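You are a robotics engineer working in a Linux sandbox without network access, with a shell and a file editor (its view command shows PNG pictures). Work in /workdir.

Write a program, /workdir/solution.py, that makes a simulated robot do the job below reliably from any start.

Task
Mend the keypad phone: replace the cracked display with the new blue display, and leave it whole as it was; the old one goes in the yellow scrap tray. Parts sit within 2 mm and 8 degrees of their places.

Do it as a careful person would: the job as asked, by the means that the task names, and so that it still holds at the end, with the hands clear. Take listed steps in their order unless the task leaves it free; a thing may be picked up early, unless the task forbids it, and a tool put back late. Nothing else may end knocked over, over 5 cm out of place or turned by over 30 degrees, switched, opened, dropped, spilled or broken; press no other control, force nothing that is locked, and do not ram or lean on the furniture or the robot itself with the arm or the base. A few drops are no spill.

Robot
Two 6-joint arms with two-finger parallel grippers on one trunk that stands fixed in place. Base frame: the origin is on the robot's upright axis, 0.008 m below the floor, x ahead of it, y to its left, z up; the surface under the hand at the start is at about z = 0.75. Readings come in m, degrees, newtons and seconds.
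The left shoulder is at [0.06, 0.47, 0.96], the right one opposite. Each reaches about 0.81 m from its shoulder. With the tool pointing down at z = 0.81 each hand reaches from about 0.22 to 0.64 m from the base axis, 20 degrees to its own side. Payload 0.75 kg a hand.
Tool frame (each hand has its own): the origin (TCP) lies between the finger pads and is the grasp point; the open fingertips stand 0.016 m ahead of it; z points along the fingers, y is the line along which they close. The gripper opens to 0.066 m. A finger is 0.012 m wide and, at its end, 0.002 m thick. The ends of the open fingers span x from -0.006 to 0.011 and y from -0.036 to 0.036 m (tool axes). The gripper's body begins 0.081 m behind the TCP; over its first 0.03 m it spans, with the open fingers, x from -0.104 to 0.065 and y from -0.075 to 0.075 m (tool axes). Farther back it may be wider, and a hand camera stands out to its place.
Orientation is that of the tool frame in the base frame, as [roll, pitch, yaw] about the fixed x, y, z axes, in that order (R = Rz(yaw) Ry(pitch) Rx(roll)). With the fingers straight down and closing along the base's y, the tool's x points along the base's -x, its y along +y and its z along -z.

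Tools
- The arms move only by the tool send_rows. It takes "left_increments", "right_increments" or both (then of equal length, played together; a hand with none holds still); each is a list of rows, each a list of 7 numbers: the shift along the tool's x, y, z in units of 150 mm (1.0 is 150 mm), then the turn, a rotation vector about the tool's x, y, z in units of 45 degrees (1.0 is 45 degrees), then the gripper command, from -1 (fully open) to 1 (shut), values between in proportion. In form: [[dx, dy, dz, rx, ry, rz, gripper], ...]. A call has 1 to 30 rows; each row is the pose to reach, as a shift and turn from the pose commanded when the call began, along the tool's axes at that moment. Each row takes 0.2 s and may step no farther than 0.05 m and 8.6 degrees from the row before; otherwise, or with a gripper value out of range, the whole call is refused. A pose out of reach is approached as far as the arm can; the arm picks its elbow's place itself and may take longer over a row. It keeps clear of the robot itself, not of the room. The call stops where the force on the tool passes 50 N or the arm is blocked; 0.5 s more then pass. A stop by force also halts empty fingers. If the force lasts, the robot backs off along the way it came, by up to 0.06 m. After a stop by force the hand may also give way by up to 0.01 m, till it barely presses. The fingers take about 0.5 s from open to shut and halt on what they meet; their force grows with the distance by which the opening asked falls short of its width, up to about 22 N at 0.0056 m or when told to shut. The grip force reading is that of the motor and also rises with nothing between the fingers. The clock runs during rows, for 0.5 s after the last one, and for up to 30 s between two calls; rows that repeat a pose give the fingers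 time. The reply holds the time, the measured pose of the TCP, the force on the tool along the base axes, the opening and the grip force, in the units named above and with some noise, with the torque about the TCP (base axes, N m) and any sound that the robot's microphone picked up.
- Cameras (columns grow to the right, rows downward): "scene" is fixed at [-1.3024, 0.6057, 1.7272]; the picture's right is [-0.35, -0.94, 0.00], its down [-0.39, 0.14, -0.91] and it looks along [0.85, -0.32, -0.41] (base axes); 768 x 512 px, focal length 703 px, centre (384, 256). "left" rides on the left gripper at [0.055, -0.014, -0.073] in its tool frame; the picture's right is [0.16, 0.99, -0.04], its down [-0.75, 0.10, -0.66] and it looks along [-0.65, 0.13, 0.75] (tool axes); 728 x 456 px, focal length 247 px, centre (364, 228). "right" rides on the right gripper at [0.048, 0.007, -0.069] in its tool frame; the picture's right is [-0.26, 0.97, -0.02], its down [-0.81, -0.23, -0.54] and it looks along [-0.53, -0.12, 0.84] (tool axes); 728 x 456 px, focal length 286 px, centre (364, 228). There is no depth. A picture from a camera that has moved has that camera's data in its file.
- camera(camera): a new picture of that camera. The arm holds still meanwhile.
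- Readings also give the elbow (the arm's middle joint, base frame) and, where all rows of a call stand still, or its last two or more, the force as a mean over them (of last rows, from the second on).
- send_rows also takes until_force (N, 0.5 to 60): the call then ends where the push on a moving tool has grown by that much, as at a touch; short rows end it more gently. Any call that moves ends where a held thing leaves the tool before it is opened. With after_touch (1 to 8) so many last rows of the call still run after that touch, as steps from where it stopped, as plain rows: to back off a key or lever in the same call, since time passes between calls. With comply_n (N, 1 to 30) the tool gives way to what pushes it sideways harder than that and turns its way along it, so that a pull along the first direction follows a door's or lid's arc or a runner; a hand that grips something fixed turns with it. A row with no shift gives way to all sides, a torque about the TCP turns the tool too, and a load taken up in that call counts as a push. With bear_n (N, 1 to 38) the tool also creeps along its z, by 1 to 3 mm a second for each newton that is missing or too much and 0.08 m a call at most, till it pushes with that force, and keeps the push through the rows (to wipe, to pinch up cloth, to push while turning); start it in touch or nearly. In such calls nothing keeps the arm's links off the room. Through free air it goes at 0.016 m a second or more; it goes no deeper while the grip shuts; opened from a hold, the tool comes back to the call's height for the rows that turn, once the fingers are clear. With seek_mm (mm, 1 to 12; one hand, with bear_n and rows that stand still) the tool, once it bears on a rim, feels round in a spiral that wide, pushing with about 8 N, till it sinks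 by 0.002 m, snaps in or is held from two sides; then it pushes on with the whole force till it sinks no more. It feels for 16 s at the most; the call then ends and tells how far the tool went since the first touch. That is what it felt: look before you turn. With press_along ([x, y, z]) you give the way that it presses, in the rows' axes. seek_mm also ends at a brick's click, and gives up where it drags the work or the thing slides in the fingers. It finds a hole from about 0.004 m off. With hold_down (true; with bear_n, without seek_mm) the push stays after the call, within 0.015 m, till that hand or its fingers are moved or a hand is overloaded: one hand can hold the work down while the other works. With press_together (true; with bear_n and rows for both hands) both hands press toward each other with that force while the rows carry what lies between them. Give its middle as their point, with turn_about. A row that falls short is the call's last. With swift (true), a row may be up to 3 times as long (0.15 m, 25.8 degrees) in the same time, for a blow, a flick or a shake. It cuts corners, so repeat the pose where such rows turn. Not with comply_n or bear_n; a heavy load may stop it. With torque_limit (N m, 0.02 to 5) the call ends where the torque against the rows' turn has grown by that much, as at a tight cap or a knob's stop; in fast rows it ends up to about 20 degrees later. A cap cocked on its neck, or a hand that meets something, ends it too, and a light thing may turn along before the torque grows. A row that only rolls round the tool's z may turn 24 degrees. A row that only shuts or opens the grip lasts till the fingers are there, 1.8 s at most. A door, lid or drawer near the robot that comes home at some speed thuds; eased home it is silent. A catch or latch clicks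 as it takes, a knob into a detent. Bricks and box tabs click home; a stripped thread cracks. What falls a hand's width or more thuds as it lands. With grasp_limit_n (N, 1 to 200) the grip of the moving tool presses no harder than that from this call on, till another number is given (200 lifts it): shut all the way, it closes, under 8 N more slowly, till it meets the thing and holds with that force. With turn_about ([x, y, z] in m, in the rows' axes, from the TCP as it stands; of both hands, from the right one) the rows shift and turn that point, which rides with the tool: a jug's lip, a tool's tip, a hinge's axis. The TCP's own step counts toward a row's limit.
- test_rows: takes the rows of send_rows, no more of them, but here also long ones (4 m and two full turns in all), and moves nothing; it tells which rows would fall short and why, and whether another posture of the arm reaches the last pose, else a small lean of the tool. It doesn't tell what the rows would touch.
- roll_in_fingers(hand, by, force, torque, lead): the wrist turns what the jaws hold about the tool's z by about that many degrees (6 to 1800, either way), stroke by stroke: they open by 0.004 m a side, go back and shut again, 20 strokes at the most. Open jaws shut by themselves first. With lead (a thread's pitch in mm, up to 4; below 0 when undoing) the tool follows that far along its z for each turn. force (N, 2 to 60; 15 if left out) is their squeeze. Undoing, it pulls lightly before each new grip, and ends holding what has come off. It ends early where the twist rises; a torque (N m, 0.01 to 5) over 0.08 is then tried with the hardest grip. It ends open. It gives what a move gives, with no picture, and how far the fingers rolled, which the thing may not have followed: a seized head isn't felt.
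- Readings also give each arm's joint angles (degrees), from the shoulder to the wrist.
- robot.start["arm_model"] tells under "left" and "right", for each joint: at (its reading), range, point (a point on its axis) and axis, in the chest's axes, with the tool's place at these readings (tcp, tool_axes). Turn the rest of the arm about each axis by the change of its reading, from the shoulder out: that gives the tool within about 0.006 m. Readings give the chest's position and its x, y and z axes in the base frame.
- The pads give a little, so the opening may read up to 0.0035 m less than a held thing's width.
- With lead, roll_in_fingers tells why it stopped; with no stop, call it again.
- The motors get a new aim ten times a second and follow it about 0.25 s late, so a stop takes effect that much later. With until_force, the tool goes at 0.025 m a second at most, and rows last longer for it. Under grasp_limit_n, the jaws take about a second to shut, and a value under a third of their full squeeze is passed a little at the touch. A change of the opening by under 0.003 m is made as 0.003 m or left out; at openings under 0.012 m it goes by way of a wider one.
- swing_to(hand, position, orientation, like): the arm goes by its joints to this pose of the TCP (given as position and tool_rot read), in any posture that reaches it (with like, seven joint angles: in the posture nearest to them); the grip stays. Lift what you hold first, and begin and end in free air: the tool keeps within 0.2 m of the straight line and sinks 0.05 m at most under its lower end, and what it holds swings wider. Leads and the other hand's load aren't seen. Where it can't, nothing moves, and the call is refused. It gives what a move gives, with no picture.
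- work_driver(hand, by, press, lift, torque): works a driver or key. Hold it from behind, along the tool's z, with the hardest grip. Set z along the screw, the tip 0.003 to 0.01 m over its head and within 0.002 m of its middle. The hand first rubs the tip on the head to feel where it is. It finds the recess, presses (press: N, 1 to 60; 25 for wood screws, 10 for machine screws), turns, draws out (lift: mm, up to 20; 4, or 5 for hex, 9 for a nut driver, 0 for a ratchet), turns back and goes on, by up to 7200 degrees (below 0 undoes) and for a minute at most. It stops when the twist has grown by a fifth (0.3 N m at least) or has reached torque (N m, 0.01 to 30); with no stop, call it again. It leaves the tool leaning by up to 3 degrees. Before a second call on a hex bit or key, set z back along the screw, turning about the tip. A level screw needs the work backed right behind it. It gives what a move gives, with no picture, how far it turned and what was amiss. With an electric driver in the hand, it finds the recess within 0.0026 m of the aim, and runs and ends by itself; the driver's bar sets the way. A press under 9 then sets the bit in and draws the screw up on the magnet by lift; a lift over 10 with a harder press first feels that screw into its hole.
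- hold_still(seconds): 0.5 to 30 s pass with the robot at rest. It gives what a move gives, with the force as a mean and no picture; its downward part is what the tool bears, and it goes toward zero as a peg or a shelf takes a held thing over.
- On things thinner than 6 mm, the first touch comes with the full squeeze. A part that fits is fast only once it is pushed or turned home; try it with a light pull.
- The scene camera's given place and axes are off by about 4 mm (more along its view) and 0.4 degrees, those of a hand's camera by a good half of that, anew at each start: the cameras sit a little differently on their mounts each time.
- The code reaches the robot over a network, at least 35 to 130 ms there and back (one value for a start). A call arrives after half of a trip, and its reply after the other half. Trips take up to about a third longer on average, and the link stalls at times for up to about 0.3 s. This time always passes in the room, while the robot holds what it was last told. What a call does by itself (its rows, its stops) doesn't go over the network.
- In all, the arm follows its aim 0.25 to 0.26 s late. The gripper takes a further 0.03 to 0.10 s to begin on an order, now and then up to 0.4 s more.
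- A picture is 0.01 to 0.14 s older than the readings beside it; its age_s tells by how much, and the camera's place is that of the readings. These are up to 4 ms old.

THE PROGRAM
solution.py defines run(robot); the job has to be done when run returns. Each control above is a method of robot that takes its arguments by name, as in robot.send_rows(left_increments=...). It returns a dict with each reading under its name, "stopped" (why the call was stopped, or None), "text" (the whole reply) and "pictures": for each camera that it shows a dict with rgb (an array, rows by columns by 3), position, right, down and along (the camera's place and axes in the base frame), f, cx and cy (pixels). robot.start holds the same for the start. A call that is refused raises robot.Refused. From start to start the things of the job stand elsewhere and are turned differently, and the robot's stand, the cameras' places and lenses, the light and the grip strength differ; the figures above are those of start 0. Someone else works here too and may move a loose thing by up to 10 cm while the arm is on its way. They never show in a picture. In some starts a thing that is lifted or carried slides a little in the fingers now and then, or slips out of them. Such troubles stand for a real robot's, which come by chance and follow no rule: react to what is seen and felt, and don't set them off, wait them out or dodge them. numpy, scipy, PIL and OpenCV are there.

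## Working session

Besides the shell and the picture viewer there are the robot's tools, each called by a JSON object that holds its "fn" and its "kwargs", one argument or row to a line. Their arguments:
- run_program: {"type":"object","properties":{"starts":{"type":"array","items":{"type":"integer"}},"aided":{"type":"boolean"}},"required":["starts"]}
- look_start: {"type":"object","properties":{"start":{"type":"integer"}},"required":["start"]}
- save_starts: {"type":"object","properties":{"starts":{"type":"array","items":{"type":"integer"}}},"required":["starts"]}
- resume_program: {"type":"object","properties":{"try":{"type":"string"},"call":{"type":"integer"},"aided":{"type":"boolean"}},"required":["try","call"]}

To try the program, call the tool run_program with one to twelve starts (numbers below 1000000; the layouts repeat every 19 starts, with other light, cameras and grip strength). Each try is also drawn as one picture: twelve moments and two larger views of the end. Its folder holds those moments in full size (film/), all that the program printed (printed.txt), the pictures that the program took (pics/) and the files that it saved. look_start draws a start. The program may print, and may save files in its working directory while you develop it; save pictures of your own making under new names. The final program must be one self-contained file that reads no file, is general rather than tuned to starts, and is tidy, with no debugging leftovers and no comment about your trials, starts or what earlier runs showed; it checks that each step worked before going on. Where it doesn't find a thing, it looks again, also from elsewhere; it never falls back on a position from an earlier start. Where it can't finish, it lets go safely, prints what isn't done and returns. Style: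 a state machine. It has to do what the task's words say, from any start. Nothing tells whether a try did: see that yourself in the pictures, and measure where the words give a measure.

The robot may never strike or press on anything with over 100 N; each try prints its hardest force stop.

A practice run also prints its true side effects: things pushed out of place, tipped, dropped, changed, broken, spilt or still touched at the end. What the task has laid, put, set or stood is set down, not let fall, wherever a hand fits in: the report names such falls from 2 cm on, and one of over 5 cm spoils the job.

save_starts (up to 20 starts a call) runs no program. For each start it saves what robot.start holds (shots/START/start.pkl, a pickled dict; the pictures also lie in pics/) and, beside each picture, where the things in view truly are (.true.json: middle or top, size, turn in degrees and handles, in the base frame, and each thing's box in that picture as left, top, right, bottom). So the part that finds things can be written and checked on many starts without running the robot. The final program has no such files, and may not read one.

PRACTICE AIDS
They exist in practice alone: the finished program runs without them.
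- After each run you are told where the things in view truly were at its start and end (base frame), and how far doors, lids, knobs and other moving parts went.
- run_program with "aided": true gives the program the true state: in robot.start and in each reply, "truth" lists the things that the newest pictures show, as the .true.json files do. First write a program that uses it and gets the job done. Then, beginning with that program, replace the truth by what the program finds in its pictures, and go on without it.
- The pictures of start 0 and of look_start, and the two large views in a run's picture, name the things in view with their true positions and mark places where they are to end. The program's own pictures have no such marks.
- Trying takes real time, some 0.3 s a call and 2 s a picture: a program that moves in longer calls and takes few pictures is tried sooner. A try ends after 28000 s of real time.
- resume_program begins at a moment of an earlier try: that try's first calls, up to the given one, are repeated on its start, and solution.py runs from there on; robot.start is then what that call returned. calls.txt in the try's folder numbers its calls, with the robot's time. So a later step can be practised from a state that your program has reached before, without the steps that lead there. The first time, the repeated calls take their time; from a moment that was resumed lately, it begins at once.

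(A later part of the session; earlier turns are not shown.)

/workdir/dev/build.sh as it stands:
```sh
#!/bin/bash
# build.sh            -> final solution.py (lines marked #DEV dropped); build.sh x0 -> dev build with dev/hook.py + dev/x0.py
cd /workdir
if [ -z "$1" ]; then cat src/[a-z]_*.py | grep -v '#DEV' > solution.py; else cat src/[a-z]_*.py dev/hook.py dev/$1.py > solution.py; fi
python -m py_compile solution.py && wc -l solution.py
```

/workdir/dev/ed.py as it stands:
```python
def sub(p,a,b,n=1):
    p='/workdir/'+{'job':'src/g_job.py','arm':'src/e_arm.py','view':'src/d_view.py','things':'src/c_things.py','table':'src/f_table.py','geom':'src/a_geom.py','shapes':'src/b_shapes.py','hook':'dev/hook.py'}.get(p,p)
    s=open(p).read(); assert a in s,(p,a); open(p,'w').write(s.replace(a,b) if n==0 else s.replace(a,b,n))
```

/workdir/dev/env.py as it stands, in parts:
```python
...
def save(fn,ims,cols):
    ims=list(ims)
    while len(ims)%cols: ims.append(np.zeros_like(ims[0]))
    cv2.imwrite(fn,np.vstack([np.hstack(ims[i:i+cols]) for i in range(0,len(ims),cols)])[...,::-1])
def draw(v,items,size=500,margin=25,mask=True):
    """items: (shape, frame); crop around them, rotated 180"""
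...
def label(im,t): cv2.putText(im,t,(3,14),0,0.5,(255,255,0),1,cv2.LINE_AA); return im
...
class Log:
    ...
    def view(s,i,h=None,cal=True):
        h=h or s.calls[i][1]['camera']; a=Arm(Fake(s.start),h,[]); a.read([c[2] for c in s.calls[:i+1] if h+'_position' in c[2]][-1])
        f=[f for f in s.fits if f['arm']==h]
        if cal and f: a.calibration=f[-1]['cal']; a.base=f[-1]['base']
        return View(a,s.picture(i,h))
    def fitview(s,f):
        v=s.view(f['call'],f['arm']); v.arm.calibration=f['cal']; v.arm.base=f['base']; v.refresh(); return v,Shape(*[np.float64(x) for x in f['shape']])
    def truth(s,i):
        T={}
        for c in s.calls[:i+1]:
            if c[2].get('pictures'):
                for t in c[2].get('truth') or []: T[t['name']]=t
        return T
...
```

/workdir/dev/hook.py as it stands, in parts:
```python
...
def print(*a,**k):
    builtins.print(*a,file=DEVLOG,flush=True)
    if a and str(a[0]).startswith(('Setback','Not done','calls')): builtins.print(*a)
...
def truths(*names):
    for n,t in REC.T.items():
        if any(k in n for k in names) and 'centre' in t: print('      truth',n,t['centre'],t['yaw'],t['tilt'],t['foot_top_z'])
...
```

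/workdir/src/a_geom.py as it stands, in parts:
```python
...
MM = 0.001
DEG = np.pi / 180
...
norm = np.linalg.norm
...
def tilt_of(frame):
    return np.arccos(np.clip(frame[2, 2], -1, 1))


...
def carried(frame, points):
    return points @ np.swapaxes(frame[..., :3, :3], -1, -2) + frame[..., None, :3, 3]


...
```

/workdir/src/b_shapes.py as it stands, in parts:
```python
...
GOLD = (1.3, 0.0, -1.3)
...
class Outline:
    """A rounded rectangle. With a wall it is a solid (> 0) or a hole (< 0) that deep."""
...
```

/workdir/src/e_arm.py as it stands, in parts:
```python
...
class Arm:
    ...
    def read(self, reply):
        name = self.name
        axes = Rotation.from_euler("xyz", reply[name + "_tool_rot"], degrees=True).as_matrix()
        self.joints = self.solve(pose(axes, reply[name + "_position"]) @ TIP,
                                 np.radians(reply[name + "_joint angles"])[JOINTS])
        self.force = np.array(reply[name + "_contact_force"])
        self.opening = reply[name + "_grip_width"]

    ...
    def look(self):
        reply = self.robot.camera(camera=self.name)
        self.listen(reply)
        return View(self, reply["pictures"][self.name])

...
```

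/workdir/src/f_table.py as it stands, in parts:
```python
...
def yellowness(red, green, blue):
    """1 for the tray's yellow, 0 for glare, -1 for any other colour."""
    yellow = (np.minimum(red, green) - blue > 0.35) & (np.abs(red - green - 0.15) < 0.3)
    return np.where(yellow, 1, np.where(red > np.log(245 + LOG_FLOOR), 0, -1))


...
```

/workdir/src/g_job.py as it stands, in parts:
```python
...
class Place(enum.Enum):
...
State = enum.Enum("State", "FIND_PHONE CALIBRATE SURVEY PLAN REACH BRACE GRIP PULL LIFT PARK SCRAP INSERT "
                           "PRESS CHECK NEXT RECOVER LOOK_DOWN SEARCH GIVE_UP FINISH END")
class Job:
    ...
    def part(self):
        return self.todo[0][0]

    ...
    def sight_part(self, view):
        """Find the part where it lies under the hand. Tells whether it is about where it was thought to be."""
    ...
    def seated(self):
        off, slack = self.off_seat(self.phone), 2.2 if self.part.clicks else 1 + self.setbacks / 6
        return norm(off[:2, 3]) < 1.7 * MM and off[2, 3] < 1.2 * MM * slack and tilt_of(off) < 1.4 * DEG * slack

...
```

View /workdir/tmp/m0.png

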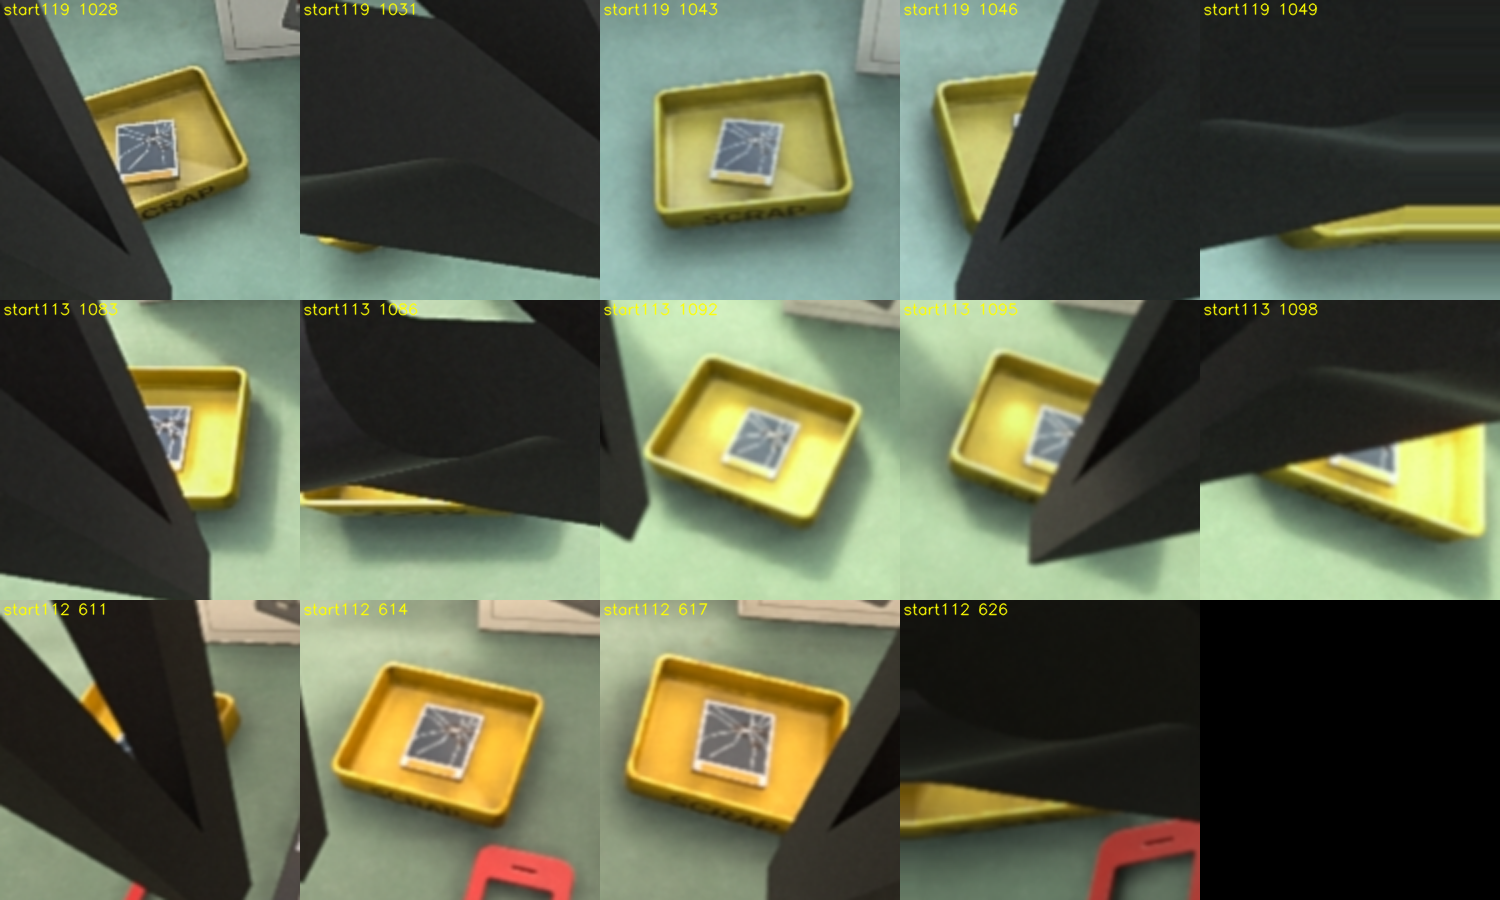

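```bash
cd /workdir/dev && python - <<'E'
from ed import sub
sub('job','''        seen, colours = view.colours(carried(part.frame, Outline(0, 0, 0, 62, 50, 8, GOLD).points))
        print('    yellow %.2f' % yellowness(*colours)[seen].mean()); truths('cracked', 'scrap tray')  #DEV
        if yellowness(*colours)[seen].sum() < 0:
''','''        print('    yellow %.2f' % self.yellow_round(view)); truths('cracked', 'scrap tray')  #DEV
        if self.yellow_round(view) < 0:
''')
sub('job','''    # Choosing
''','''    def yellow_round(self, view):
        """From -1 to 1: how much of what lies round the part is the tray's yellow."""
        seen, colours = view.colours(carried(self.part.frame, ROUND_DISPLAY))
        return np.mean(yellowness(*colours) * seen)

    def in_place(self, view):
        """Whether the part already lies where this step would put it."""
        if self.place is Place.TRAY:
            return self.yellow_round(view) > 0.5 and tilt_of(self.part.frame) < 4 * DEG
        return self.place is Place.PHONE and not self.part.clicks and self.seated()

    # Choosing
''')
sub('things','HOLDER_SIZE =','ROUND_DISPLAY = Outline(0, 0, 0, 62, 50, 8, GOLD).points\nHOLDER_SIZE =')
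sub('job','''            if not self.sight_part(arm.look()):
                return State.PLAN
''','''            view = arm.look()
            if not self.sight_part(view):
                return State.PLAN
            if self.in_place(view):
                return State.NEXT
''')
sub('job','''        if self.place is Place.PHONE and self.seated() and not part.clicks:
            return State.NEXT
''','')
E
cd ..; cat > dev/judge.py <<'E'
# judge.py RUNPREFIX : things that moved between looks while nobody held them, real slips, setbacks
exec(open('/workdir/dev/env.py').read())
for r in sorted(f for a in sys.argv[1:] for f in glob.glob(f'/workdir/runs/{a}*/log.pkl')):
    r=r.split('/')[-2]; L=Log(r); S=L.d.get('snaps',{}); last={}
    N=['red front cover','white keypad','steel display clamp','cracked display','new blue display']
    for i in [0]+L.cams:
        st=S[max([k for k in S if k<i] or [min(S)])]; cur=N[st['job']['todo'][0][0][1]] if st['job']['todo'] else None
        for t in L.calls[i][2].get('truth') or []:
            n=t['name']
            if 'centre' not in t or not (n in N or n in('leaflet','yellow scrap tray','spare part board')) or abs(t['centre'][1])>0.45: continue
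            c=np.array(t['centre'])
            if n in last and norm(c-last[n][1])>0.003 and (n!=cur or st['state']=='REACH'): print(r,n,last[n][0],i,(c-last[n][1])/MM,st['state'],cur)
            last[n]=(i,c)
        if st['state']!='REACH': last.pop(cur,None)
E
python dev/judge.py 035 037 039; dev/build.sh x0
```

```text
035_start109 white keypad 391 395 [-50. -35.   0.] NEXT steel display clamp
037_start111 white keypad 781 788 [-42.   7.   0.] NEXT new blue display
037_start117 white keypad 877 884 [-17.  62.   0.] NEXT steel display clamp
039_start116 red front cover 863 874 [-46. -49.   0.] REACH new blue display
039_start116 new blue display 1093 1160 [-2. -5.  0.] INSERT steel display clamp
039_start116 new blue display 1160 1237 [-3. -3.  1.] INSERT steel display clamp
039_start116 new blue display 1237 1308 [ 1. -4.  0.] CHECK steel display clamp
039_start116 new blue display 1375 1460 [ -2. -10.   0.] LIFT steel display clamp
039_start116 new blue display 1460 1543 [ -8. -75. -18.] CHECK steel display clamp
039_start120 leaflet 571 576 [11.  6.  0.] LIFT steel display clamp
1564 solution.py
```

{"fn": "run_program", "kwargs": {
  "starts": [124,125,126,127,128,129,130,131,132,133],
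  "aided": true
}}

```text
start 124: the program ran to its end; ended at 1050 s after 1426 calls; force stops 0; side effects: none; picture: runs/040_start124/film.png
truly, at the start (base frame, m): new blue display middle [0.411, -0.204, 0.747], turned -132.0 degrees; white keypad middle [0.383, 0.057, 0.754], turned -92.0 degrees; keypad phone body middle [0.415, 0.055, 0.745], turned -92.0 degrees; steel display clamp middle [0.441, 0.054, 0.753], turned -92.0 degrees; red front cover middle [0.415, 0.055, 0.755], turned -92.0 degrees; cracked display middle [0.439, 0.054, 0.751], turned -92.0 degrees; scrap top [0.458, 0.266, 0.735], turned -83.0 degrees; spare part board middle [0.408, -0.201, 0.737], turned -117.0 degrees; yellow scrap tray middle [0.458, 0.266, 0.743], turned -83.0 degrees; brass thumb nut middle [0.361, 0.479, 0.746], turned -71.0 degrees; yellow screen adapter middle [0.438, 0.506, 0.748], turned -71.0 degrees; leaflet middle [0.742, 0.151, 0.866], turned -84.0 degrees; blue processor board middle [0.518, 0.535, 0.746], turned -71.0 degrees; fixture parts board middle [0.424, 0.546, 0.737], turned -71.0 degrees; brass thumb nut middle [0.334, 0.556, 0.746], turned -71.0 degrees; red power adapter middle [0.411, 0.583, 0.748], turned -71.0 degrees
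truly, at the end (base frame, m): new blue display middle [0.439, 0.054, 0.751], turned -92.0 degrees; white keypad middle [0.383, 0.056, 0.754], turned -92.0 degrees; keypad phone body middle [0.415, 0.055, 0.745], turned -92.0 degrees; steel display clamp middle [0.441, 0.054, 0.753], turned -92.0 degrees; red front cover middle [0.415, 0.055, 0.755], turned -92.0 degrees; cracked display middle [0.458, 0.268, 0.738], turned -82.0 degrees; scrap top [0.458, 0.268, 0.735], turned -84.0 degrees; yellow scrap tray middle [0.458, 0.268, 0.743], turned -84.0 degrees; spare part board middle [0.408, -0.201, 0.737], turned -117.0 degrees; brass thumb nut middle [0.334, 0.556, 0.746], turned -71.0 degrees; fixture parts board middle [0.424, 0.546, 0.737], turned -71.0 degrees; red power adapter middle [0.411, 0.583, 0.748], turned -71.0 degrees; green radio board middle [0.491, 0.611, 0.746], turned -71.0 degrees
Setback: the new display is not where it was
Setback: the new display is not where it was
Setback: the new display is not to be seen
Setback: the new display is not where it was
Setback: the left arm was stopped: stopped in row 6 (left hand): the held thing left the tool; the commanded pose is now the measured one
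Setback: the left arm was stopped: stopped in row 5 (left hand): the held thing left the tool; the commanded pose is now the measured one
calls 1427 pictures 80 real s 822

start 125: the program ran to its end; ended at 784 s after 1085 calls; force stops 0; side effects: none; picture: runs/040_start125/film.png
truly, at the start (base frame, m): new blue display middle [0.436, -0.273, 0.695], turned -69.0 degrees; white keypad middle [0.477, -0.105, 0.701], turned -89.0 degrees; keypad phone body middle [0.506, -0.104, 0.694], turned -89.0 degrees; red front cover middle [0.506, -0.104, 0.702], turned -89.0 degrees; cracked display middle [0.528, -0.104, 0.699], turned -89.0 degrees; scrap top [0.523, 0.074, 0.684], turned -92.0 degrees; spare part board middle [0.44, -0.274, 0.687], turned -58.0 degrees; yellow scrap tray middle [0.523, 0.074, 0.691], turned -92.0 degrees; brass thumb nut middle [0.378, 0.278, 0.695], turned -104.0 degrees; yellow screen adapter middle [0.446, 0.26, 0.697], turned -104.0 degrees; blue processor board middle [0.518, 0.242, 0.696], turned -104.0 degrees; fixture parts board middle [0.455, 0.296, 0.687], turned -104.0 degrees; brass thumb nut middle [0.396, 0.348, 0.695], turned -104.0 degrees; red power adapter middle [0.464, 0.33, 0.697], turned -104.0 degrees; green radio board middle [0.536, 0.312, 0.696], turned -104.0 degrees; leaflet middle [0.73, -0.043, 0.809], turned -77.0 degrees
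truly, at the end (base frame, m): new blue display middle [0.528, -0.104, 0.699], turned -90.0 degrees; white keypad middle [0.478, -0.105, 0.701], turned -89.0 degrees; keypad phone body middle [0.506, -0.104, 0.694], turned -89.0 degrees; red front cover middle [0.506, -0.104, 0.702], turned -89.0 degrees; cracked display middle [0.525, 0.073, 0.687], turned -109.0 degrees; scrap top [0.524, 0.073, 0.684], turned -92.0 degrees; spare part board middle [0.44, -0.274, 0.687], turned -58.0 degrees; red power adapter middle [0.464, 0.33, 0.697], turned -104.0 degrees; yellow screen adapter middle [0.446, 0.26, 0.697], turned -104.0 degrees; fixture parts board middle [0.455, 0.296, 0.687], turned -104.0 degrees; green radio board middle [0.536, 0.312, 0.696], turned -104.0 degrees; blue processor board middle [0.518, 0.242, 0.696], turned -104.0 degrees; board test fixture middle [0.525, 0.489, 0.706], turned -89.0 degrees; black nest plate middle [0.385, 0.634, 0.695], turned -76.0 degrees; amber pin plate middle [0.464, 0.653, 0.696], turned -76.0 degrees; plate board middle [0.464, 0.653, 0.687], turned -76.0 degrees
calls 1086 pictures 57 real s 611

start 126: the program ran to its end; ended at 828 s after 1197 calls; force stops 0; side effects: none; picture: runs/040_start126/film.png
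truly, at the start (base frame, m): new blue display middle [0.376, -0.116, 0.68], turned -65.0 degrees; white keypad middle [0.35, 0.059, 0.688], turned -87.0 degrees; keypad phone body middle [0.379, 0.061, 0.68], turned -87.0 degrees; steel display clamp middle [0.402, 0.062, 0.687], turned -87.0 degrees; red front cover middle [0.379, 0.061, 0.689], turned -87.0 degrees; cracked display middle [0.4, 0.062, 0.686], turned -87.0 degrees; scrap top [0.418, 0.218, 0.669], turned -68.0 degrees; yellow screen adapter middle [0.387, 0.406, 0.682], turned -60.0 degrees; blue processor board middle [0.455, 0.446, 0.679], turned -60.0 degrees; fixture parts board middle [0.368, 0.439, 0.671], turned -60.0 degrees; yellow scrap tray middle [0.418, 0.218, 0.676], turned -68.0 degrees; spare part board middle [0.372, -0.119, 0.671], turned -91.0 degrees; red power adapter middle [0.349, 0.47, 0.682], turned -60.0 degrees; green radio board middle [0.418, 0.51, 0.679], turned -60.0 degrees; leaflet middle [0.628, 0.138, 0.797], turned -82.0 degrees; leaflet middle [0.613, 0.67, 0.797], turned -87.0 degrees
truly, at the end (base frame, m): new blue display middle [0.4, 0.062, 0.686], turned -87.0 degrees; white keypad middle [0.35, 0.059, 0.688], turned -86.0 degrees; keypad phone body middle [0.379, 0.061, 0.68], turned -87.0 degrees; steel display clamp middle [0.402, 0.062, 0.687], turned -87.0 degrees; red front cover middle [0.379, 0.061, 0.689], turned -86.0 degrees; cracked display middle [0.418, 0.217, 0.672], turned -70.0 degrees; scrap top [0.418, 0.218, 0.669], turned -68.0 degrees; yellow screen adapter middle [0.387, 0.406, 0.682], turned -60.0 degrees; red power adapter middle [0.349, 0.47, 0.682], turned -60.0 degrees; fixture parts board middle [0.368, 0.439, 0.671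], turned -60.0 degrees; yellow scrap tray middle [0.418, 0.218, 0.676], turned -68.0 degrees; blue processor board middle [0.455, 0.446, 0.679], turned -60.0 degrees; green radio board middle [0.418, 0.51, 0.679], turned -60.0 degrees; spare part board middle [0.372, -0.119, 0.671], turned -91.0 degrees; board test fixture middle [0.369, 0.655, 0.692], turned -87.0 degrees; leaflet middle [0.628, 0.138, 0.797], turned -82.0 degrees
calls 1198 pictures 63 real s 683

start 127: the program ran to its end; ended at 819 s after 1199 calls; force stops 0; side effects: none; picture: runs/040_start127/film.png
truly, at the start (base frame, m): new blue display middle [0.525, 0.066, 0.751], turned -162.0 degrees; white keypad middle [0.466, -0.107, 0.759], turned -95.0 degrees; keypad phone body middle [0.496, -0.11, 0.75], turned -95.0 degrees; steel display clamp middle [0.521, -0.112, 0.758], turned -95.0 degrees; red front cover middle [0.496, -0.11, 0.76], turned -95.0 degrees; cracked display middle [0.518, -0.111, 0.756], turned -95.0 degrees; scrap top [0.457, -0.333, 0.738], turned 27.0 degrees; yellow scrap tray middle [0.457, -0.333, 0.746], turned 27.0 degrees; spare part board middle [0.524, 0.071, 0.741], turned 174.0 degrees; leaflet middle [0.731, -0.141, 0.874], turned -83.0 degrees
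truly, at the end (base frame, m): new blue display middle [0.519, -0.111, 0.756], turned -95.0 degrees; gold mesh receiver middle [0.547, -0.114, 0.759], turned -95.0 degrees; white keypad middle [0.467, -0.107, 0.759], turned -95.0 degrees; keypad phone body middle [0.496, -0.11, 0.75], turned -95.0 degrees; steel display clamp middle [0.521, -0.112, 0.758], turned -95.0 degrees; red front cover middle [0.496, -0.11, 0.76], turned -95.0 degrees; cracked display middle [0.457, -0.331, 0.741], turned -137.0 degrees; scrap top [0.457, -0.333, 0.738], turned 27.0 degrees; yellow scrap tray middle [0.457, -0.333, 0.746], turned 27.0 degrees; fixture parts board middle [0.48, 0.405, 0.741], turned -97.0 degrees; green radio board middle [0.563, 0.433, 0.749], turned -97.0 degrees
calls 1200 pictures 59 real s 633

start 128: the program ran to its end; ended at 678 s after 1035 calls; force stops 0; side effects: none; picture: runs/040_start128/film.png
truly, at the start (base frame, m): new blue display middle [0.339, -0.243, 0.732], turned 96.0 degrees; white keypad middle [0.337, -0.117, 0.739], turned -95.0 degrees; keypad phone body middle [0.369, -0.12, 0.731], turned -95.0 degrees; steel display clamp middle [0.394, -0.122, 0.738], turned -95.0 degrees; red front cover middle [0.369, -0.12, 0.74], turned -95.0 degrees; cracked display middle [0.392, -0.122, 0.737], turned -95.0 degrees; scrap top [0.405, 0.048, 0.72], turned -83.0 degrees; spare part board middle [0.335, -0.243, 0.722], turned -92.0 degrees; yellow scrap tray middle [0.405, 0.048, 0.727], turned -83.0 degrees; leaflet middle [0.597, -0.133, 0.856], turned -100.0 degrees; brass thumb nut middle [0.331, 0.311, 0.731], turned -95.0 degrees; yellow screen adapter middle [0.409, 0.305, 0.733], turned -95.0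 degrees
truly, at the end (base frame, m): new blue display middle [0.392, -0.122, 0.737], turned -95.0 degrees; white keypad middle [0.338, -0.117, 0.739], turned -95.0 degrees; keypad phone body middle [0.369, -0.12, 0.731], turned -95.0 degrees; steel display clamp middle [0.394, -0.122, 0.738], turned -95.0 degrees; red front cover middle [0.369, -0.12, 0.74], turned -95.0 degrees; cracked display middle [0.407, 0.05, 0.723], turned -52.0 degrees; scrap top [0.405, 0.048, 0.72], turned -83.0 degrees; brass thumb nut middle [0.337, 0.385, 0.731], turned -95.0 degrees; brass thumb nut middle [0.331, 0.311, 0.731], turned -95.0 degrees; red power adapter middle [0.415, 0.379, 0.733], turned -95.0 degrees; yellow screen adapter middle [0.409, 0.305, 0.733], turned -95.0 degrees; spare part board middle [0.335, -0.243, 0.722], turned -92.0 degrees; fixture parts board middle [0.412, 0.343, 0.723], turned -95.0 degrees; green radio board middle [0.496, 0.372, 0.732], turned -95.0 degrees; blue processor board middle [0.49, 0.298, 0.732], turned -95.0 degrees; board test fixture middle [0.449, 0.542, 0.743], turned -88.0 degrees
Setback: the right arm was stopped: stopped in row 6 (right hand): the held thing left the tool; the commanded pose is now the measured one
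calls 1036 pictures 57 real s 551

start 129: the program ran to its end; ended at 878 s after 1301 calls; force stops 0; side effects: none; picture: runs/040_start129/film.png
truly, at the start (base frame, m): new blue display middle [0.492, 0.034, 0.768], turned -89.0 degrees; white keypad middle [0.428, -0.127, 0.775], turned -95.0 degrees; keypad phone body middle [0.461, -0.13, 0.767], turned -95.0 degrees; steel display clamp middle [0.488, -0.133, 0.775], turned -95.0 degrees; red front cover middle [0.461, -0.13, 0.776], turned -95.0 degrees; cracked display middle [0.485, -0.132, 0.773], turned -95.0 degrees; scrap top [0.489, -0.248, 0.756], turned 179.0 degrees; spare part board middle [0.496, 0.032, 0.759], turned -69.0 degrees; yellow scrap tray middle [0.489, -0.248, 0.763], turned 179.0 degrees; brass thumb nut middle [0.443, 0.284, 0.768], turned -93.0 degrees; yellow screen adapter middle [0.526, 0.28, 0.77], turned -93.0 degrees; brass thumb nut middle [0.447, 0.364, 0.768], turned -93.0 degrees; fixture parts board middle [0.528, 0.321, 0.759], turned -93.0 degrees; blue processor board middle [0.613, 0.276, 0.768], turned -93.0 degrees; red power adapter middle [0.53, 0.36, 0.77], turned -93.0 degrees
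truly, at the end (base frame, m): new blue display middle [0.485, -0.132, 0.773], turned -95.0 degrees; gold mesh receiver middle [0.516, -0.135, 0.776], turned -95.0 degrees; white keypad middle [0.428, -0.127, 0.775], turned -95.0 degrees; keypad phone body middle [0.461, -0.13, 0.767], turned -95.0 degrees; steel display clamp middle [0.488, -0.133, 0.775], turned -95.0 degrees; red front cover middle [0.461, -0.13, 0.776], turned -95.0 degrees; cracked display middle [0.492, -0.245, 0.759], turned -16.0 degrees; scrap top [0.489, -0.248, 0.756], turned 179.0 degrees; yellow scrap tray middle [0.489, -0.248, 0.763], turned 179.0 degrees; yellow screen adapter middle [0.526, 0.28, 0.77], turned -93.0 degrees; fixture parts board middle [0.528, 0.321, 0.759], turned -93.0 degrees; board test fixture middle [0.516, 0.52, 0.781], turned -105.0 degrees; green radio board middle [0.617, 0.356, 0.768], turned -93.0 degrees; black nest plate middle [0.449, 0.696, 0.768], turned -95.0 degrees; spare part board middle [0.496, 0.032, 0.759], turned -69.0 degrees
Setback: the right arm was stopped: stopped in row 1 (right hand): the held thing left the tool; the commanded pose is now the measured one
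Setback: the right arm was stopped: stopped in row 6 (right hand): the held thing left the tool; the commanded pose is now the measured one
calls 1302 pictures 67 real s 690

start 130: the program ran to its end; ended at 756 s after 1063 calls; force stops 0; side effects: none; picture: runs/040_start130/film.png
truly, at the start (base frame, m): new blue display middle [0.477, -0.081, 0.674], turned 42.0 degrees; white keypad middle [0.406, 0.079, 0.679], turned -90.0 degrees; keypad phone body middle [0.435, 0.079, 0.673], turned -90.0 degrees; steel display clamp middle [0.46, 0.08, 0.679], turned -90.0 degrees; red front cover middle [0.435, 0.079, 0.68], turned -90.0 degrees; cracked display middle [0.457, 0.079, 0.678], turned -90.0 degrees; scrap top [0.458, 0.22, 0.664], turned -97.0 degrees; yellow screen adapter middle [0.471, 0.413, 0.677], turned -80.0 degrees; brass thumb nut middle [0.394, 0.399, 0.675], turned -80.0 degrees; fixture parts board middle [0.464, 0.45, 0.666], turned -80.0 degrees; red power adapter middle [0.457, 0.485, 0.677], turned -80.0 degrees; blue processor board middle [0.551, 0.428, 0.675], turned -80.0 degrees; brass thumb nut middle [0.381, 0.471, 0.675], turned -80.0 degrees; yellow scrap tray middle [0.458, 0.22, 0.67], turned -97.0 degrees; green radio board middle [0.538, 0.5, 0.675], turned -80.0 degrees; leaflet middle [0.714, 0.193, 0.793], turned -92.0 degrees
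truly, at the end (base frame, m): new blue display middle [0.458, 0.079, 0.678], turned -90.0 degrees; white keypad middle [0.406, 0.079, 0.679], turned -89.0 degrees; keypad phone body middle [0.435, 0.079, 0.673], turned -90.0 degrees; steel display clamp middle [0.46, 0.08, 0.679], turned -90.0 degrees; red front cover middle [0.435, 0.079, 0.68], turned -90.0 degrees; cracked display middle [0.462, 0.218, 0.666], turned -100.0 degrees; scrap top [0.458, 0.22, 0.664], turned -97.0 degrees; brass thumb nut middle [0.394, 0.399, 0.675], turned -80.0 degrees; brass thumb nut middle [0.381, 0.471, 0.675], turned -80.0 degrees; yellow screen adapter middle [0.471, 0.413, 0.677], turned -80.0 degrees; red power adapter middle [0.457, 0.485, 0.677], turned -80.0 degrees; fixture parts board middle [0.464, 0.45, 0.666], turned -80.0 degrees; yellow scrap tray middle [0.458, 0.22, 0.67], turned -97.0 degrees; blue processor board middle [0.551, 0.428, 0.675], turned -80.0 degrees; green radio board middle [0.538, 0.5, 0.675], turned -80.0 degrees; board test fixture middle [0.458, 0.636, 0.686], turned -90.0 degrees
calls 1064 pictures 58 real s 585

start 131: the program ran to its end; ended at 931 s after 1247 calls; force stops 1, the hardest at 50 N; side effects: none; picture: runs/040_start131/film.png
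truly, at the start (base frame, m): new blue display middle [0.358, -0.055, 0.771], turned 97.0 degrees; white keypad middle [0.377, 0.081, 0.779], turned -87.0 degrees; keypad phone body middle [0.409, 0.082, 0.771], turned -87.0 degrees; steel display clamp middle [0.436, 0.083, 0.778], turned -87.0 degrees; red front cover middle [0.409, 0.082, 0.78], turned -87.0 degrees; cracked display middle [0.433, 0.083, 0.777], turned -87.0 degrees; scrap top [0.447, 0.261, 0.759], turned -94.0 degrees; spare part board middle [0.356, -0.05, 0.762], turned -77.0 degrees; yellow scrap tray middle [0.447, 0.261, 0.766], turned -94.0 degrees; leaflet middle [0.678, 0.069, 0.904], turned -83.0 degrees; brass thumb nut middle [0.351, 0.456, 0.771], turned -52.0 degrees
truly, at the end (base frame, m): new blue display middle [0.433, 0.083, 0.777], turned -87.0 degrees; white keypad middle [0.377, 0.08, 0.779], turned -87.0 degrees; keypad phone body middle [0.409, 0.082, 0.771], turned -87.0 degrees; steel display clamp middle [0.436, 0.083, 0.778], turned -87.0 degrees; red front cover middle [0.409, 0.082, 0.78], turned -87.0 degrees; cracked display middle [0.45, 0.26, 0.762], turned -94.0 degrees; scrap top [0.447, 0.261, 0.759], turned -94.0 degrees; brass thumb nut middle [0.351, 0.456, 0.771], turned -52.0 degrees; brass thumb nut middle [0.3, 0.521, 0.771], turned -52.0 degrees; yellow scrap tray middle [0.447, 0.261, 0.766], turned -94.0 degrees; yellow screen adapter middle [0.417, 0.509, 0.774], turned -52.0 degrees; fixture parts board middle [0.391, 0.542, 0.762], turned -52.0 degrees; red power adapter middle [0.367, 0.573, 0.774], turned -52.0 degrees; blue processor board middle [0.487, 0.564, 0.772], turned -52.0 degrees; spare part board middle [0.356, -0.051, 0.762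], turned -77.0 degrees; green radio board middle [0.437, 0.629, 0.772], turned -52.0 degrees
Setback: the left arm was stopped: stopped in row 1 (left hand): the force on the tool passed its limit at 50 N (the readings are from after the stop); the commanded pose is now the measured one
Setback: the left arm was stopped: stopped in row 5 (left hand): the held thing left the tool; the commanded pose is now the measured one
calls 1248 pictures 60 real s 719

start 132: the program ran to its end; ended at 725 s after 1094 calls; force stops 0; side effects: none; picture: runs/040_start132/film.png
truly, at the start (base frame, m): new blue display middle [0.379, -0.256, 0.756], turned 103.0 degrees; white keypad middle [0.36, -0.094, 0.764], turned -96.0 degrees; keypad phone body middle [0.391, -0.098, 0.756], turned -96.0 degrees; red front cover middle [0.391, -0.098, 0.765], turned -96.0 degrees; cracked display middle [0.414, -0.1, 0.762], turned -96.0 degrees; scrap top [0.436, 0.096, 0.745], turned -100.0 degrees; spare part board middle [0.376, -0.256, 0.746], turned -103.0 degrees; yellow scrap tray middle [0.436, 0.096, 0.752], turned -100.0 degrees; leaflet middle [0.668, -0.09, 0.882], turned -88.0 degrees; brass thumb nut middle [0.344, 0.331, 0.755], turned -89.0 degrees; yellow screen adapter middle [0.428, 0.333, 0.757], turned -89.0 degrees
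truly, at the end (base frame, m): new blue display middle [0.414, -0.1, 0.762], turned -96.0 degrees; white keypad middle [0.36, -0.095, 0.764], turned -97.0 degrees; keypad phone body middle [0.391, -0.098, 0.756], turned -96.0 degrees; steel display clamp middle [0.416, -0.1, 0.763], turned -96.0 degrees; red front cover middle [0.391, -0.098, 0.765], turned -96.0 degrees; cracked display middle [0.434, 0.095, 0.747], turned -99.0 degrees; scrap top [0.436, 0.096, 0.745], turned -100.0 degrees; brass thumb nut middle [0.344, 0.331, 0.755], turned -89.0 degrees; brass thumb nut middle [0.343, 0.402, 0.755], turned -89.0 degrees; yellow screen adapter middle [0.428, 0.333, 0.757], turned -89.0 degrees; spare part board middle [0.376, -0.256, 0.746], turned -103.0 degrees; fixture parts board middle [0.428, 0.369, 0.747], turned -89.0 degrees; blue processor board middle [0.517, 0.335, 0.757], turned -89.0 degrees; board test fixture middle [0.451, 0.561, 0.766], turned -99.0 degrees; yellow scrap tray middle [0.436, 0.096, 0.752], turned -100.0 degrees
Setback: the right arm was stopped: stopped in row 11 (right hand): the held thing left the tool; the commanded pose is now the measured one
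calls 1095 pictures 58 real s 565

start 133: the program ran to its end; ended at 767 s after 1094 calls; force stops 0; side effects: none; picture: runs/040_start133/film.png
truly, at the start (base frame, m): new blue display middle [0.4, -0.235, 0.766], turned 83.0 degrees; white keypad middle [0.35, -0.062, 0.775], turned -88.0 degrees; keypad phone body middle [0.381, -0.06, 0.766], turned -88.0 degrees; steel display clamp middle [0.406, -0.059, 0.774], turned -88.0 degrees; red front cover middle [0.381, -0.06, 0.776], turned -88.0 degrees; cracked display middle [0.404, -0.06, 0.772], turned -88.0 degrees; scrap top [0.406, 0.135, 0.754], turned -101.0 degrees; spare part board middle [0.401, -0.233, 0.756], turned -100.0 degrees; leaflet middle [0.615, -0.121, 0.9], turned -98.0 degrees; yellow scrap tray middle [0.406, 0.135, 0.762], turned -101.0 degrees; brass thumb nut middle [0.29, 0.352, 0.765], turned -84.0 degrees; yellow screen adapter middle [0.373, 0.361, 0.768], turned -84.0 degrees
truly, at the end (base frame, m): new blue display middle [0.404, -0.06, 0.772], turned -88.0 degrees; white keypad middle [0.35, -0.061, 0.775], turned -88.0 degrees; keypad phone body middle [0.381, -0.06, 0.766], turned -88.0 degrees; steel display clamp middle [0.406, -0.059, 0.774], turned -88.0 degrees; red front cover middle [0.381, -0.06, 0.776], turned -88.0 degrees; cracked display middle [0.405, 0.133, 0.757], turned -100.0 degrees; scrap top [0.406, 0.135, 0.754], turned -101.0 degrees; yellow screen adapter middle [0.373, 0.361, 0.768], turned -84.0 degrees; fixture parts board middle [0.368, 0.404, 0.756], turned -84.0 degrees; blue processor board middle [0.459, 0.37, 0.766], turned -84.0 degrees; spare part board middle [0.401, -0.233, 0.756], turned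 -100.0 degrees; board test fixture middle [0.356, 0.596, 0.779], turned -76.0 degrees; yellow scrap tray middle [0.406, 0.135, 0.762], turned -101.0 degrees; leaflet middle [0.615, -0.121, 0.9], turned -98.0 degrees
calls 1095 pictures 58 real s 588
```

```bash
cd /workdir && cp -r src src_040
python dev/judge.py 040; for r in runs/040_start*; do grep -A6 'Setback.*\(left the tool\|slipped\)' $r/dev.txt | grep 'LOOK_DOWN\| down \[' | sed "s|^|${r:14} |"; done; grep -v '^        \.\|NEXT\|PLAN\|room' runs/040_start124/dev.txt | cut -c1-130 | awk '/SURVEY/{p=1} /REACH front/{p=0} /REACH new/{p=1} /GRIP new/{exit} p' | head -70; grep -B14 -A12 '^Setback.*force' runs/040_start131/dev.txt | cut -c1-130
```

```text
124 #783 LOOK_DOWN new display
124     #790 down [169.8 134.6 20.9 | -0.4 -0.3 -2.5] view 1.00 match 0.98
124 #1301 LOOK_DOWN front cover
124     #1308 down [31.1 10.3 0.6 | 1.4 0.1 2.2] view 0.83 match 0.97
128 #896 LOOK_DOWN front cover
128     #903 down [32.6 -46.2 7.4 | -11.6 1.8 -10.5] view 0.84 match 0.98
129 #739 LOOK_DOWN new display
129     #746 down [-1.9 0.4 -8.7 | 1.0 1.4 -0.2] view 1.00 match 0.98
129 #1178 LOOK_DOWN front cover
129     #1185 down [50.4 37.4 16.9 | -7.1 -4.8 2.5] view 0.96 match 0.95
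131 #746 LOOK_DOWN display clamp
131     #753 down [171.6 57.9 21.3 | 0.5 -4.3 3.8] view 1.00 match 0.77
132 #621 LOOK_DOWN cracked display
132     #628 down [1.2 1.1 -38.3 | 0.9 -0.6 1.2] view 1.00 match 1.00
#58 SURVEY front cover
    tray [452.   261.87 733.77] -89
      glass 0.21 -0.03 match 0.77 new display
      glass 0.32 -0.10 match 0.68 new display
      glass 0.23 0.01 match 0.67 new display
      glass 0.02 0.76 match 0.98 new display
    left cost 12.5 yaw 0 lean 0 State.PARK
#569 REACH new display
    #574 take [-1.0 0.4 2.0 | -0.4 0.1 -0.1] view 1.00 match 1.00
    #581 take [-0.4 0.2 -0.6 | -0.3 0.1 0.0] view 1.00 match 1.00
        . 275 settle 14.1 [0.5 0.4 13.3 | 0.6 -0.2 -0.3] [0.1 0.8 1.3]
    #276 take [-0.5 -0.4 0.5 | -0.1 0.1 -0.2] view 1.00 match 0.75
        . 278 settle 10.1 [0.5 0.3 10.3 | 0.1 -0.3 0.2] [ 0.5 -1.1  1.1]
    #278 body [-0.1 -0.4 -0.0 | 0.0 -0.3 -0.1] view 1.00 match 0.92
    was [-0.5 -0.2 1.2 | -0.0 0.3 -0.3]
        . 282 creep 0.0 8.3 [0.4 0.5 8.5 | 0.2 -0.3 0.2] [-0.4  0.4  2.4]
        . 284 creep 0.0 6.5 [0.5 0.4 7.5 | 0.1 -0.3 0.2] [0.3 0.6 0.8]
        . 286 creep 0.0 5.5 [0.5 0.5 6.2 | 0.2 -0.3 0.2] [-0.1 -1.1  2.4]
        . 288 creep 0.0 4.2 [-0.1 0.2 5.0 | 0.0 -0.2 0.1] [ 0.4 -2.   1. ]
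        . 290 creep 0.0 3.0 [-0.2 0.4 2.7 | 0.1 -0.1 0.1] [0.4 0.7 0.3]
        . 292 creep 0.0 1.3 [0.1 0.2 1.3 | 0.1 -0.1 0.2] [-0.2 -0.4  1.5]
        . 294 creep 0.0 0.6 [-0.1 0.0 0.5 | 0.1 -0.1 0.2] [0.2 0.  1.2]
#294 GRIP keypad
      #296 heard None stopped stopped in row 1 (left hand): the force on the tool passed its limit at 50 N (the readings are from 
Setback: the left arm was stopped: stopped in row 1 (left hand): the force on the tool passed its limit at 50 N (the readings are 
#296 RECOVER keypad
#298 PARK keypad
    spot [280.   104.   766.67] yaw 0 cost 1.2 margin 16
    #303 held [0.3 0.1 -2.4 | -2.0 -0.1 0.1] view 1.00 match 0.73
        . 307 settle 8.0 [0.6 1.1 8.4 | 0.6 -0.5 -0.2] [ 0.8 -0.2  1.6]
        . 309 creep 0.0 6.4 [-0.0 -0.1 6.1 | -0.2 -0.3 0.2] [ 0.3 -0.5  2.5]
        . 311 creep 0.0 4.1 [0.6 0.7 3.9 | -0.1 -0.3 0.2] [-0.3 -0.5  1.4]
        . 313 creep 0.0 1.9 [0.3 1.2 1.2 | 0.0 -0.2 0.2] [-1.1  0.1  2. ]
        . 315 creep 0.0 -0.8 [0.4 1.0 0.9 | -0.1 -0.2 -0.2] [-1.8  2.3  8. ]
        . 317 creep 0.0 -1.1 [0.5 0.8 0.8 | -0.2 -0.3 -0.2] [-1.2  2.9  7.4]
    touch [0.5 0.8 0.8 | -0.2 -0.3 -0.2] [-1.2  2.9  7.4]
#323 NEXT keypad
```

```bash
cd /workdir && grep -v '^        \.\|NEXT\|PLAN\|room' runs/040_start124/dev.txt | cut -c1-130 | awk '/GRIP new/{p=1} /LOOK_DOWN/{exit} p' | head -60; python - <<'E'
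exec(open('dev/env.py').read())
L=Log('040_start131'); last=None
for i in L.cams:
    t=L.truth(i).get('gold mesh receiver')
    if t and t['centre']!=last and i>700: last=t['centre']; print(i,t['centre'],t['yaw'],t['tilt'], L.truth(i)['steel display clamp']['centre'])
for i in (294,296): print({k:v for k,v in L.calls[i][2].items() if k.startswith('left') and 'elbow' not in k})
E
```

```text
#599 GRIP new display
    width 38.4 for 39.1 [1.0 0.7 0.4 | 0.6 -0.0 0.1]
#601 LIFT new display
#615 PARK new display
    spot [276.     4.   735.32] yaw 0 cost 1.6 margin 16
    #620 held [0.3 1.3 0.3 | -0.2 -0.1 -0.0] view 0.85 match 1.00
    touch [1.8 -0.4 0.7 | -0.0 -0.1 -0.0] [-1.1 -1.3  5. ]
    left cost 0.9 yaw 0 lean 4 State.INSERT
#644 REACH new display
      glass 0.04 -0.13 match 0.64 new display
    #649 take [0.0 0.0 0.0 | 0.0 0.0 -0.0] view 1.00 match 0.00
Setback: the new display is not where it was
#649 RECOVER new display
    left cost 0.9 yaw 0 lean 4 State.INSERT
#651 REACH new display
      glass 0.03 -0.13 match 0.62 new display
    #656 take [0.0 0.0 0.0 | 0.0 0.0 -0.0] view 1.00 match 0.00
Setback: the new display is not where it was
#656 RECOVER new display
#658 SEARCH new display
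    tray [455.67 261.   733.77] -77
      glass 0.01 -0.15 match 0.78 new display
      glass 0.02 -0.14 match 0.57 new display
      glass 0.02 -0.15 match 0.69 new display
      glass 0.26 0.02 match 0.62 new display
      glass 0.02 -0.14 match 0.62 new display
      glass 0.01 -1.39 match 0.62 new display
      glass 0.03 -0.09 match 0.62 new display
      glass 0.02 -0.09 match 0.66 new display
Setback: the new display is not to be seen
#684 RECOVER new display
    left cost 0.9 yaw 0 lean 4 State.INSERT
#690 REACH new display
      glass 0.03 -0.13 match 0.62 new display
    #695 take [0.0 0.0 0.0 | 0.0 0.0 -0.0] view 1.00 match 0.00
Setback: the new display is not where it was
#695 RECOVER new display
#697 SEARCH new display
    tray [452.   260.36 733.77] -79
      glass 0.03 1.06 match 1.00 new display
      glass 0.01 -0.15 match 0.78 new display
      glass 0.23 0.01 match 0.62 new display
      glass 0.02 -0.15 match 0.75 new display
      glass 0.26 0.05 match 0.72 new display
      glass 0.06 1.11 match 1.00 new display
      glass 0.02 0.38 match 0.95 new display
      glass 0.02 0.55 match 0.98 new display
    left cost 4.6 yaw 0 lean 0 State.INSERT
#725 REACH new display
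    #732 take [1.2 0.4 1.1 | -0.0 -0.4 0.1] view 1.00 match 1.00
    #747 take [0.1 0.1 -0.0 | -0.0 -0.2 0.0] view 1.00 match 1.00
#755 GRIP new display
    width 38.4 for 39.1 [0.4 -0.1 -1.5 | -0.4 0.0 -0.3]
#757 LIFT new display
#771 INSERT new display
      #781 heard None stopped stopped in row 6 (left hand): the held thing left the tool; the commanded pose is now the measured o
Setback: the left arm was stopped: stopped in row 6 (left hand): the held thing left the tool; the commanded pose is now the measu
#781 RECOVER new display
753 [0.461, 0.086, 0.784] -87.0 4 [0.433, 0.084, 0.781]
891 [0.462, 0.084, 0.79] -88.0 4 [0.434, 0.083, 0.786]
898 [0.464, 0.085, 0.791] -88.0 0 [0.436, 0.083, 0.79]
943 [0.463, 0.086, 0.791] -87.0 0 [0.435, 0.084, 0.79]
1022 [0.464, 0.085, 0.78] -87.0 0 [0.436, 0.083, 0.778]
{'left_position': [0.3788, 0.0776, 0.7987], 'left_tool_rot': [-178.1, -1.1, -175.2], 'left_contact_force': [0.2, 0.0, 1.2], 'left_torque': [0.13, 0.03, 0.02], 'left_grip_width': 0.0497, 'left_finger_force': 0.1, 'left_joint angles': [50.1, 41.0, 0.0, 78.7, 2.3, 59.4, 53.7], "left joints allow a turn about the tool's z of": [220.0, -120.0]}
{'left_position': [0.3789, 0.0766, 0.801], 'left_tool_rot': [-177.9, -1.0, -175.5], 'left_contact_force': [0.0, -0.2, 1.0], 'left_mean force': [-0.88, 0.49, 5.05], 'left_torque': [0.01, 0.01, -0.05], 'left_grip_width': 0.0428, 'left_finger_force': 0.0, 'left_joint angles': [50.2, 40.8, 0.0, 78.6, 2.4, 59.5, 53.5], "left joints allow a turn about the tool's z of": [230.0, -120.0]}
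```

```bash
cd /workdir && python - <<'E'
exec(open('dev/env.py').read())
ims=[]
L=Log('040_start124')
for c in (649,663,702): 
    ims.append(label(draw(L.view(c),[],500,margin=0,mask=False),str(c))); print(c,L.truth(c)['new blue display']['centre'])
L=Log('040_start131')
for c in (276,303,753):
    f=[f for f in L.fits if f['call']==c and f.get('use')][0]; v,s=L.fitview(f); ims.append(label(draw(v,[(s,f['frame'])],500,margin=50),str(c)))
save('tmp/m0.png',ims,3)
E
```

```text
649 [0.266, -0.077, 0.733]
663 [0.266, -0.077, 0.733]
702 [0.266, -0.077, 0.733]
```

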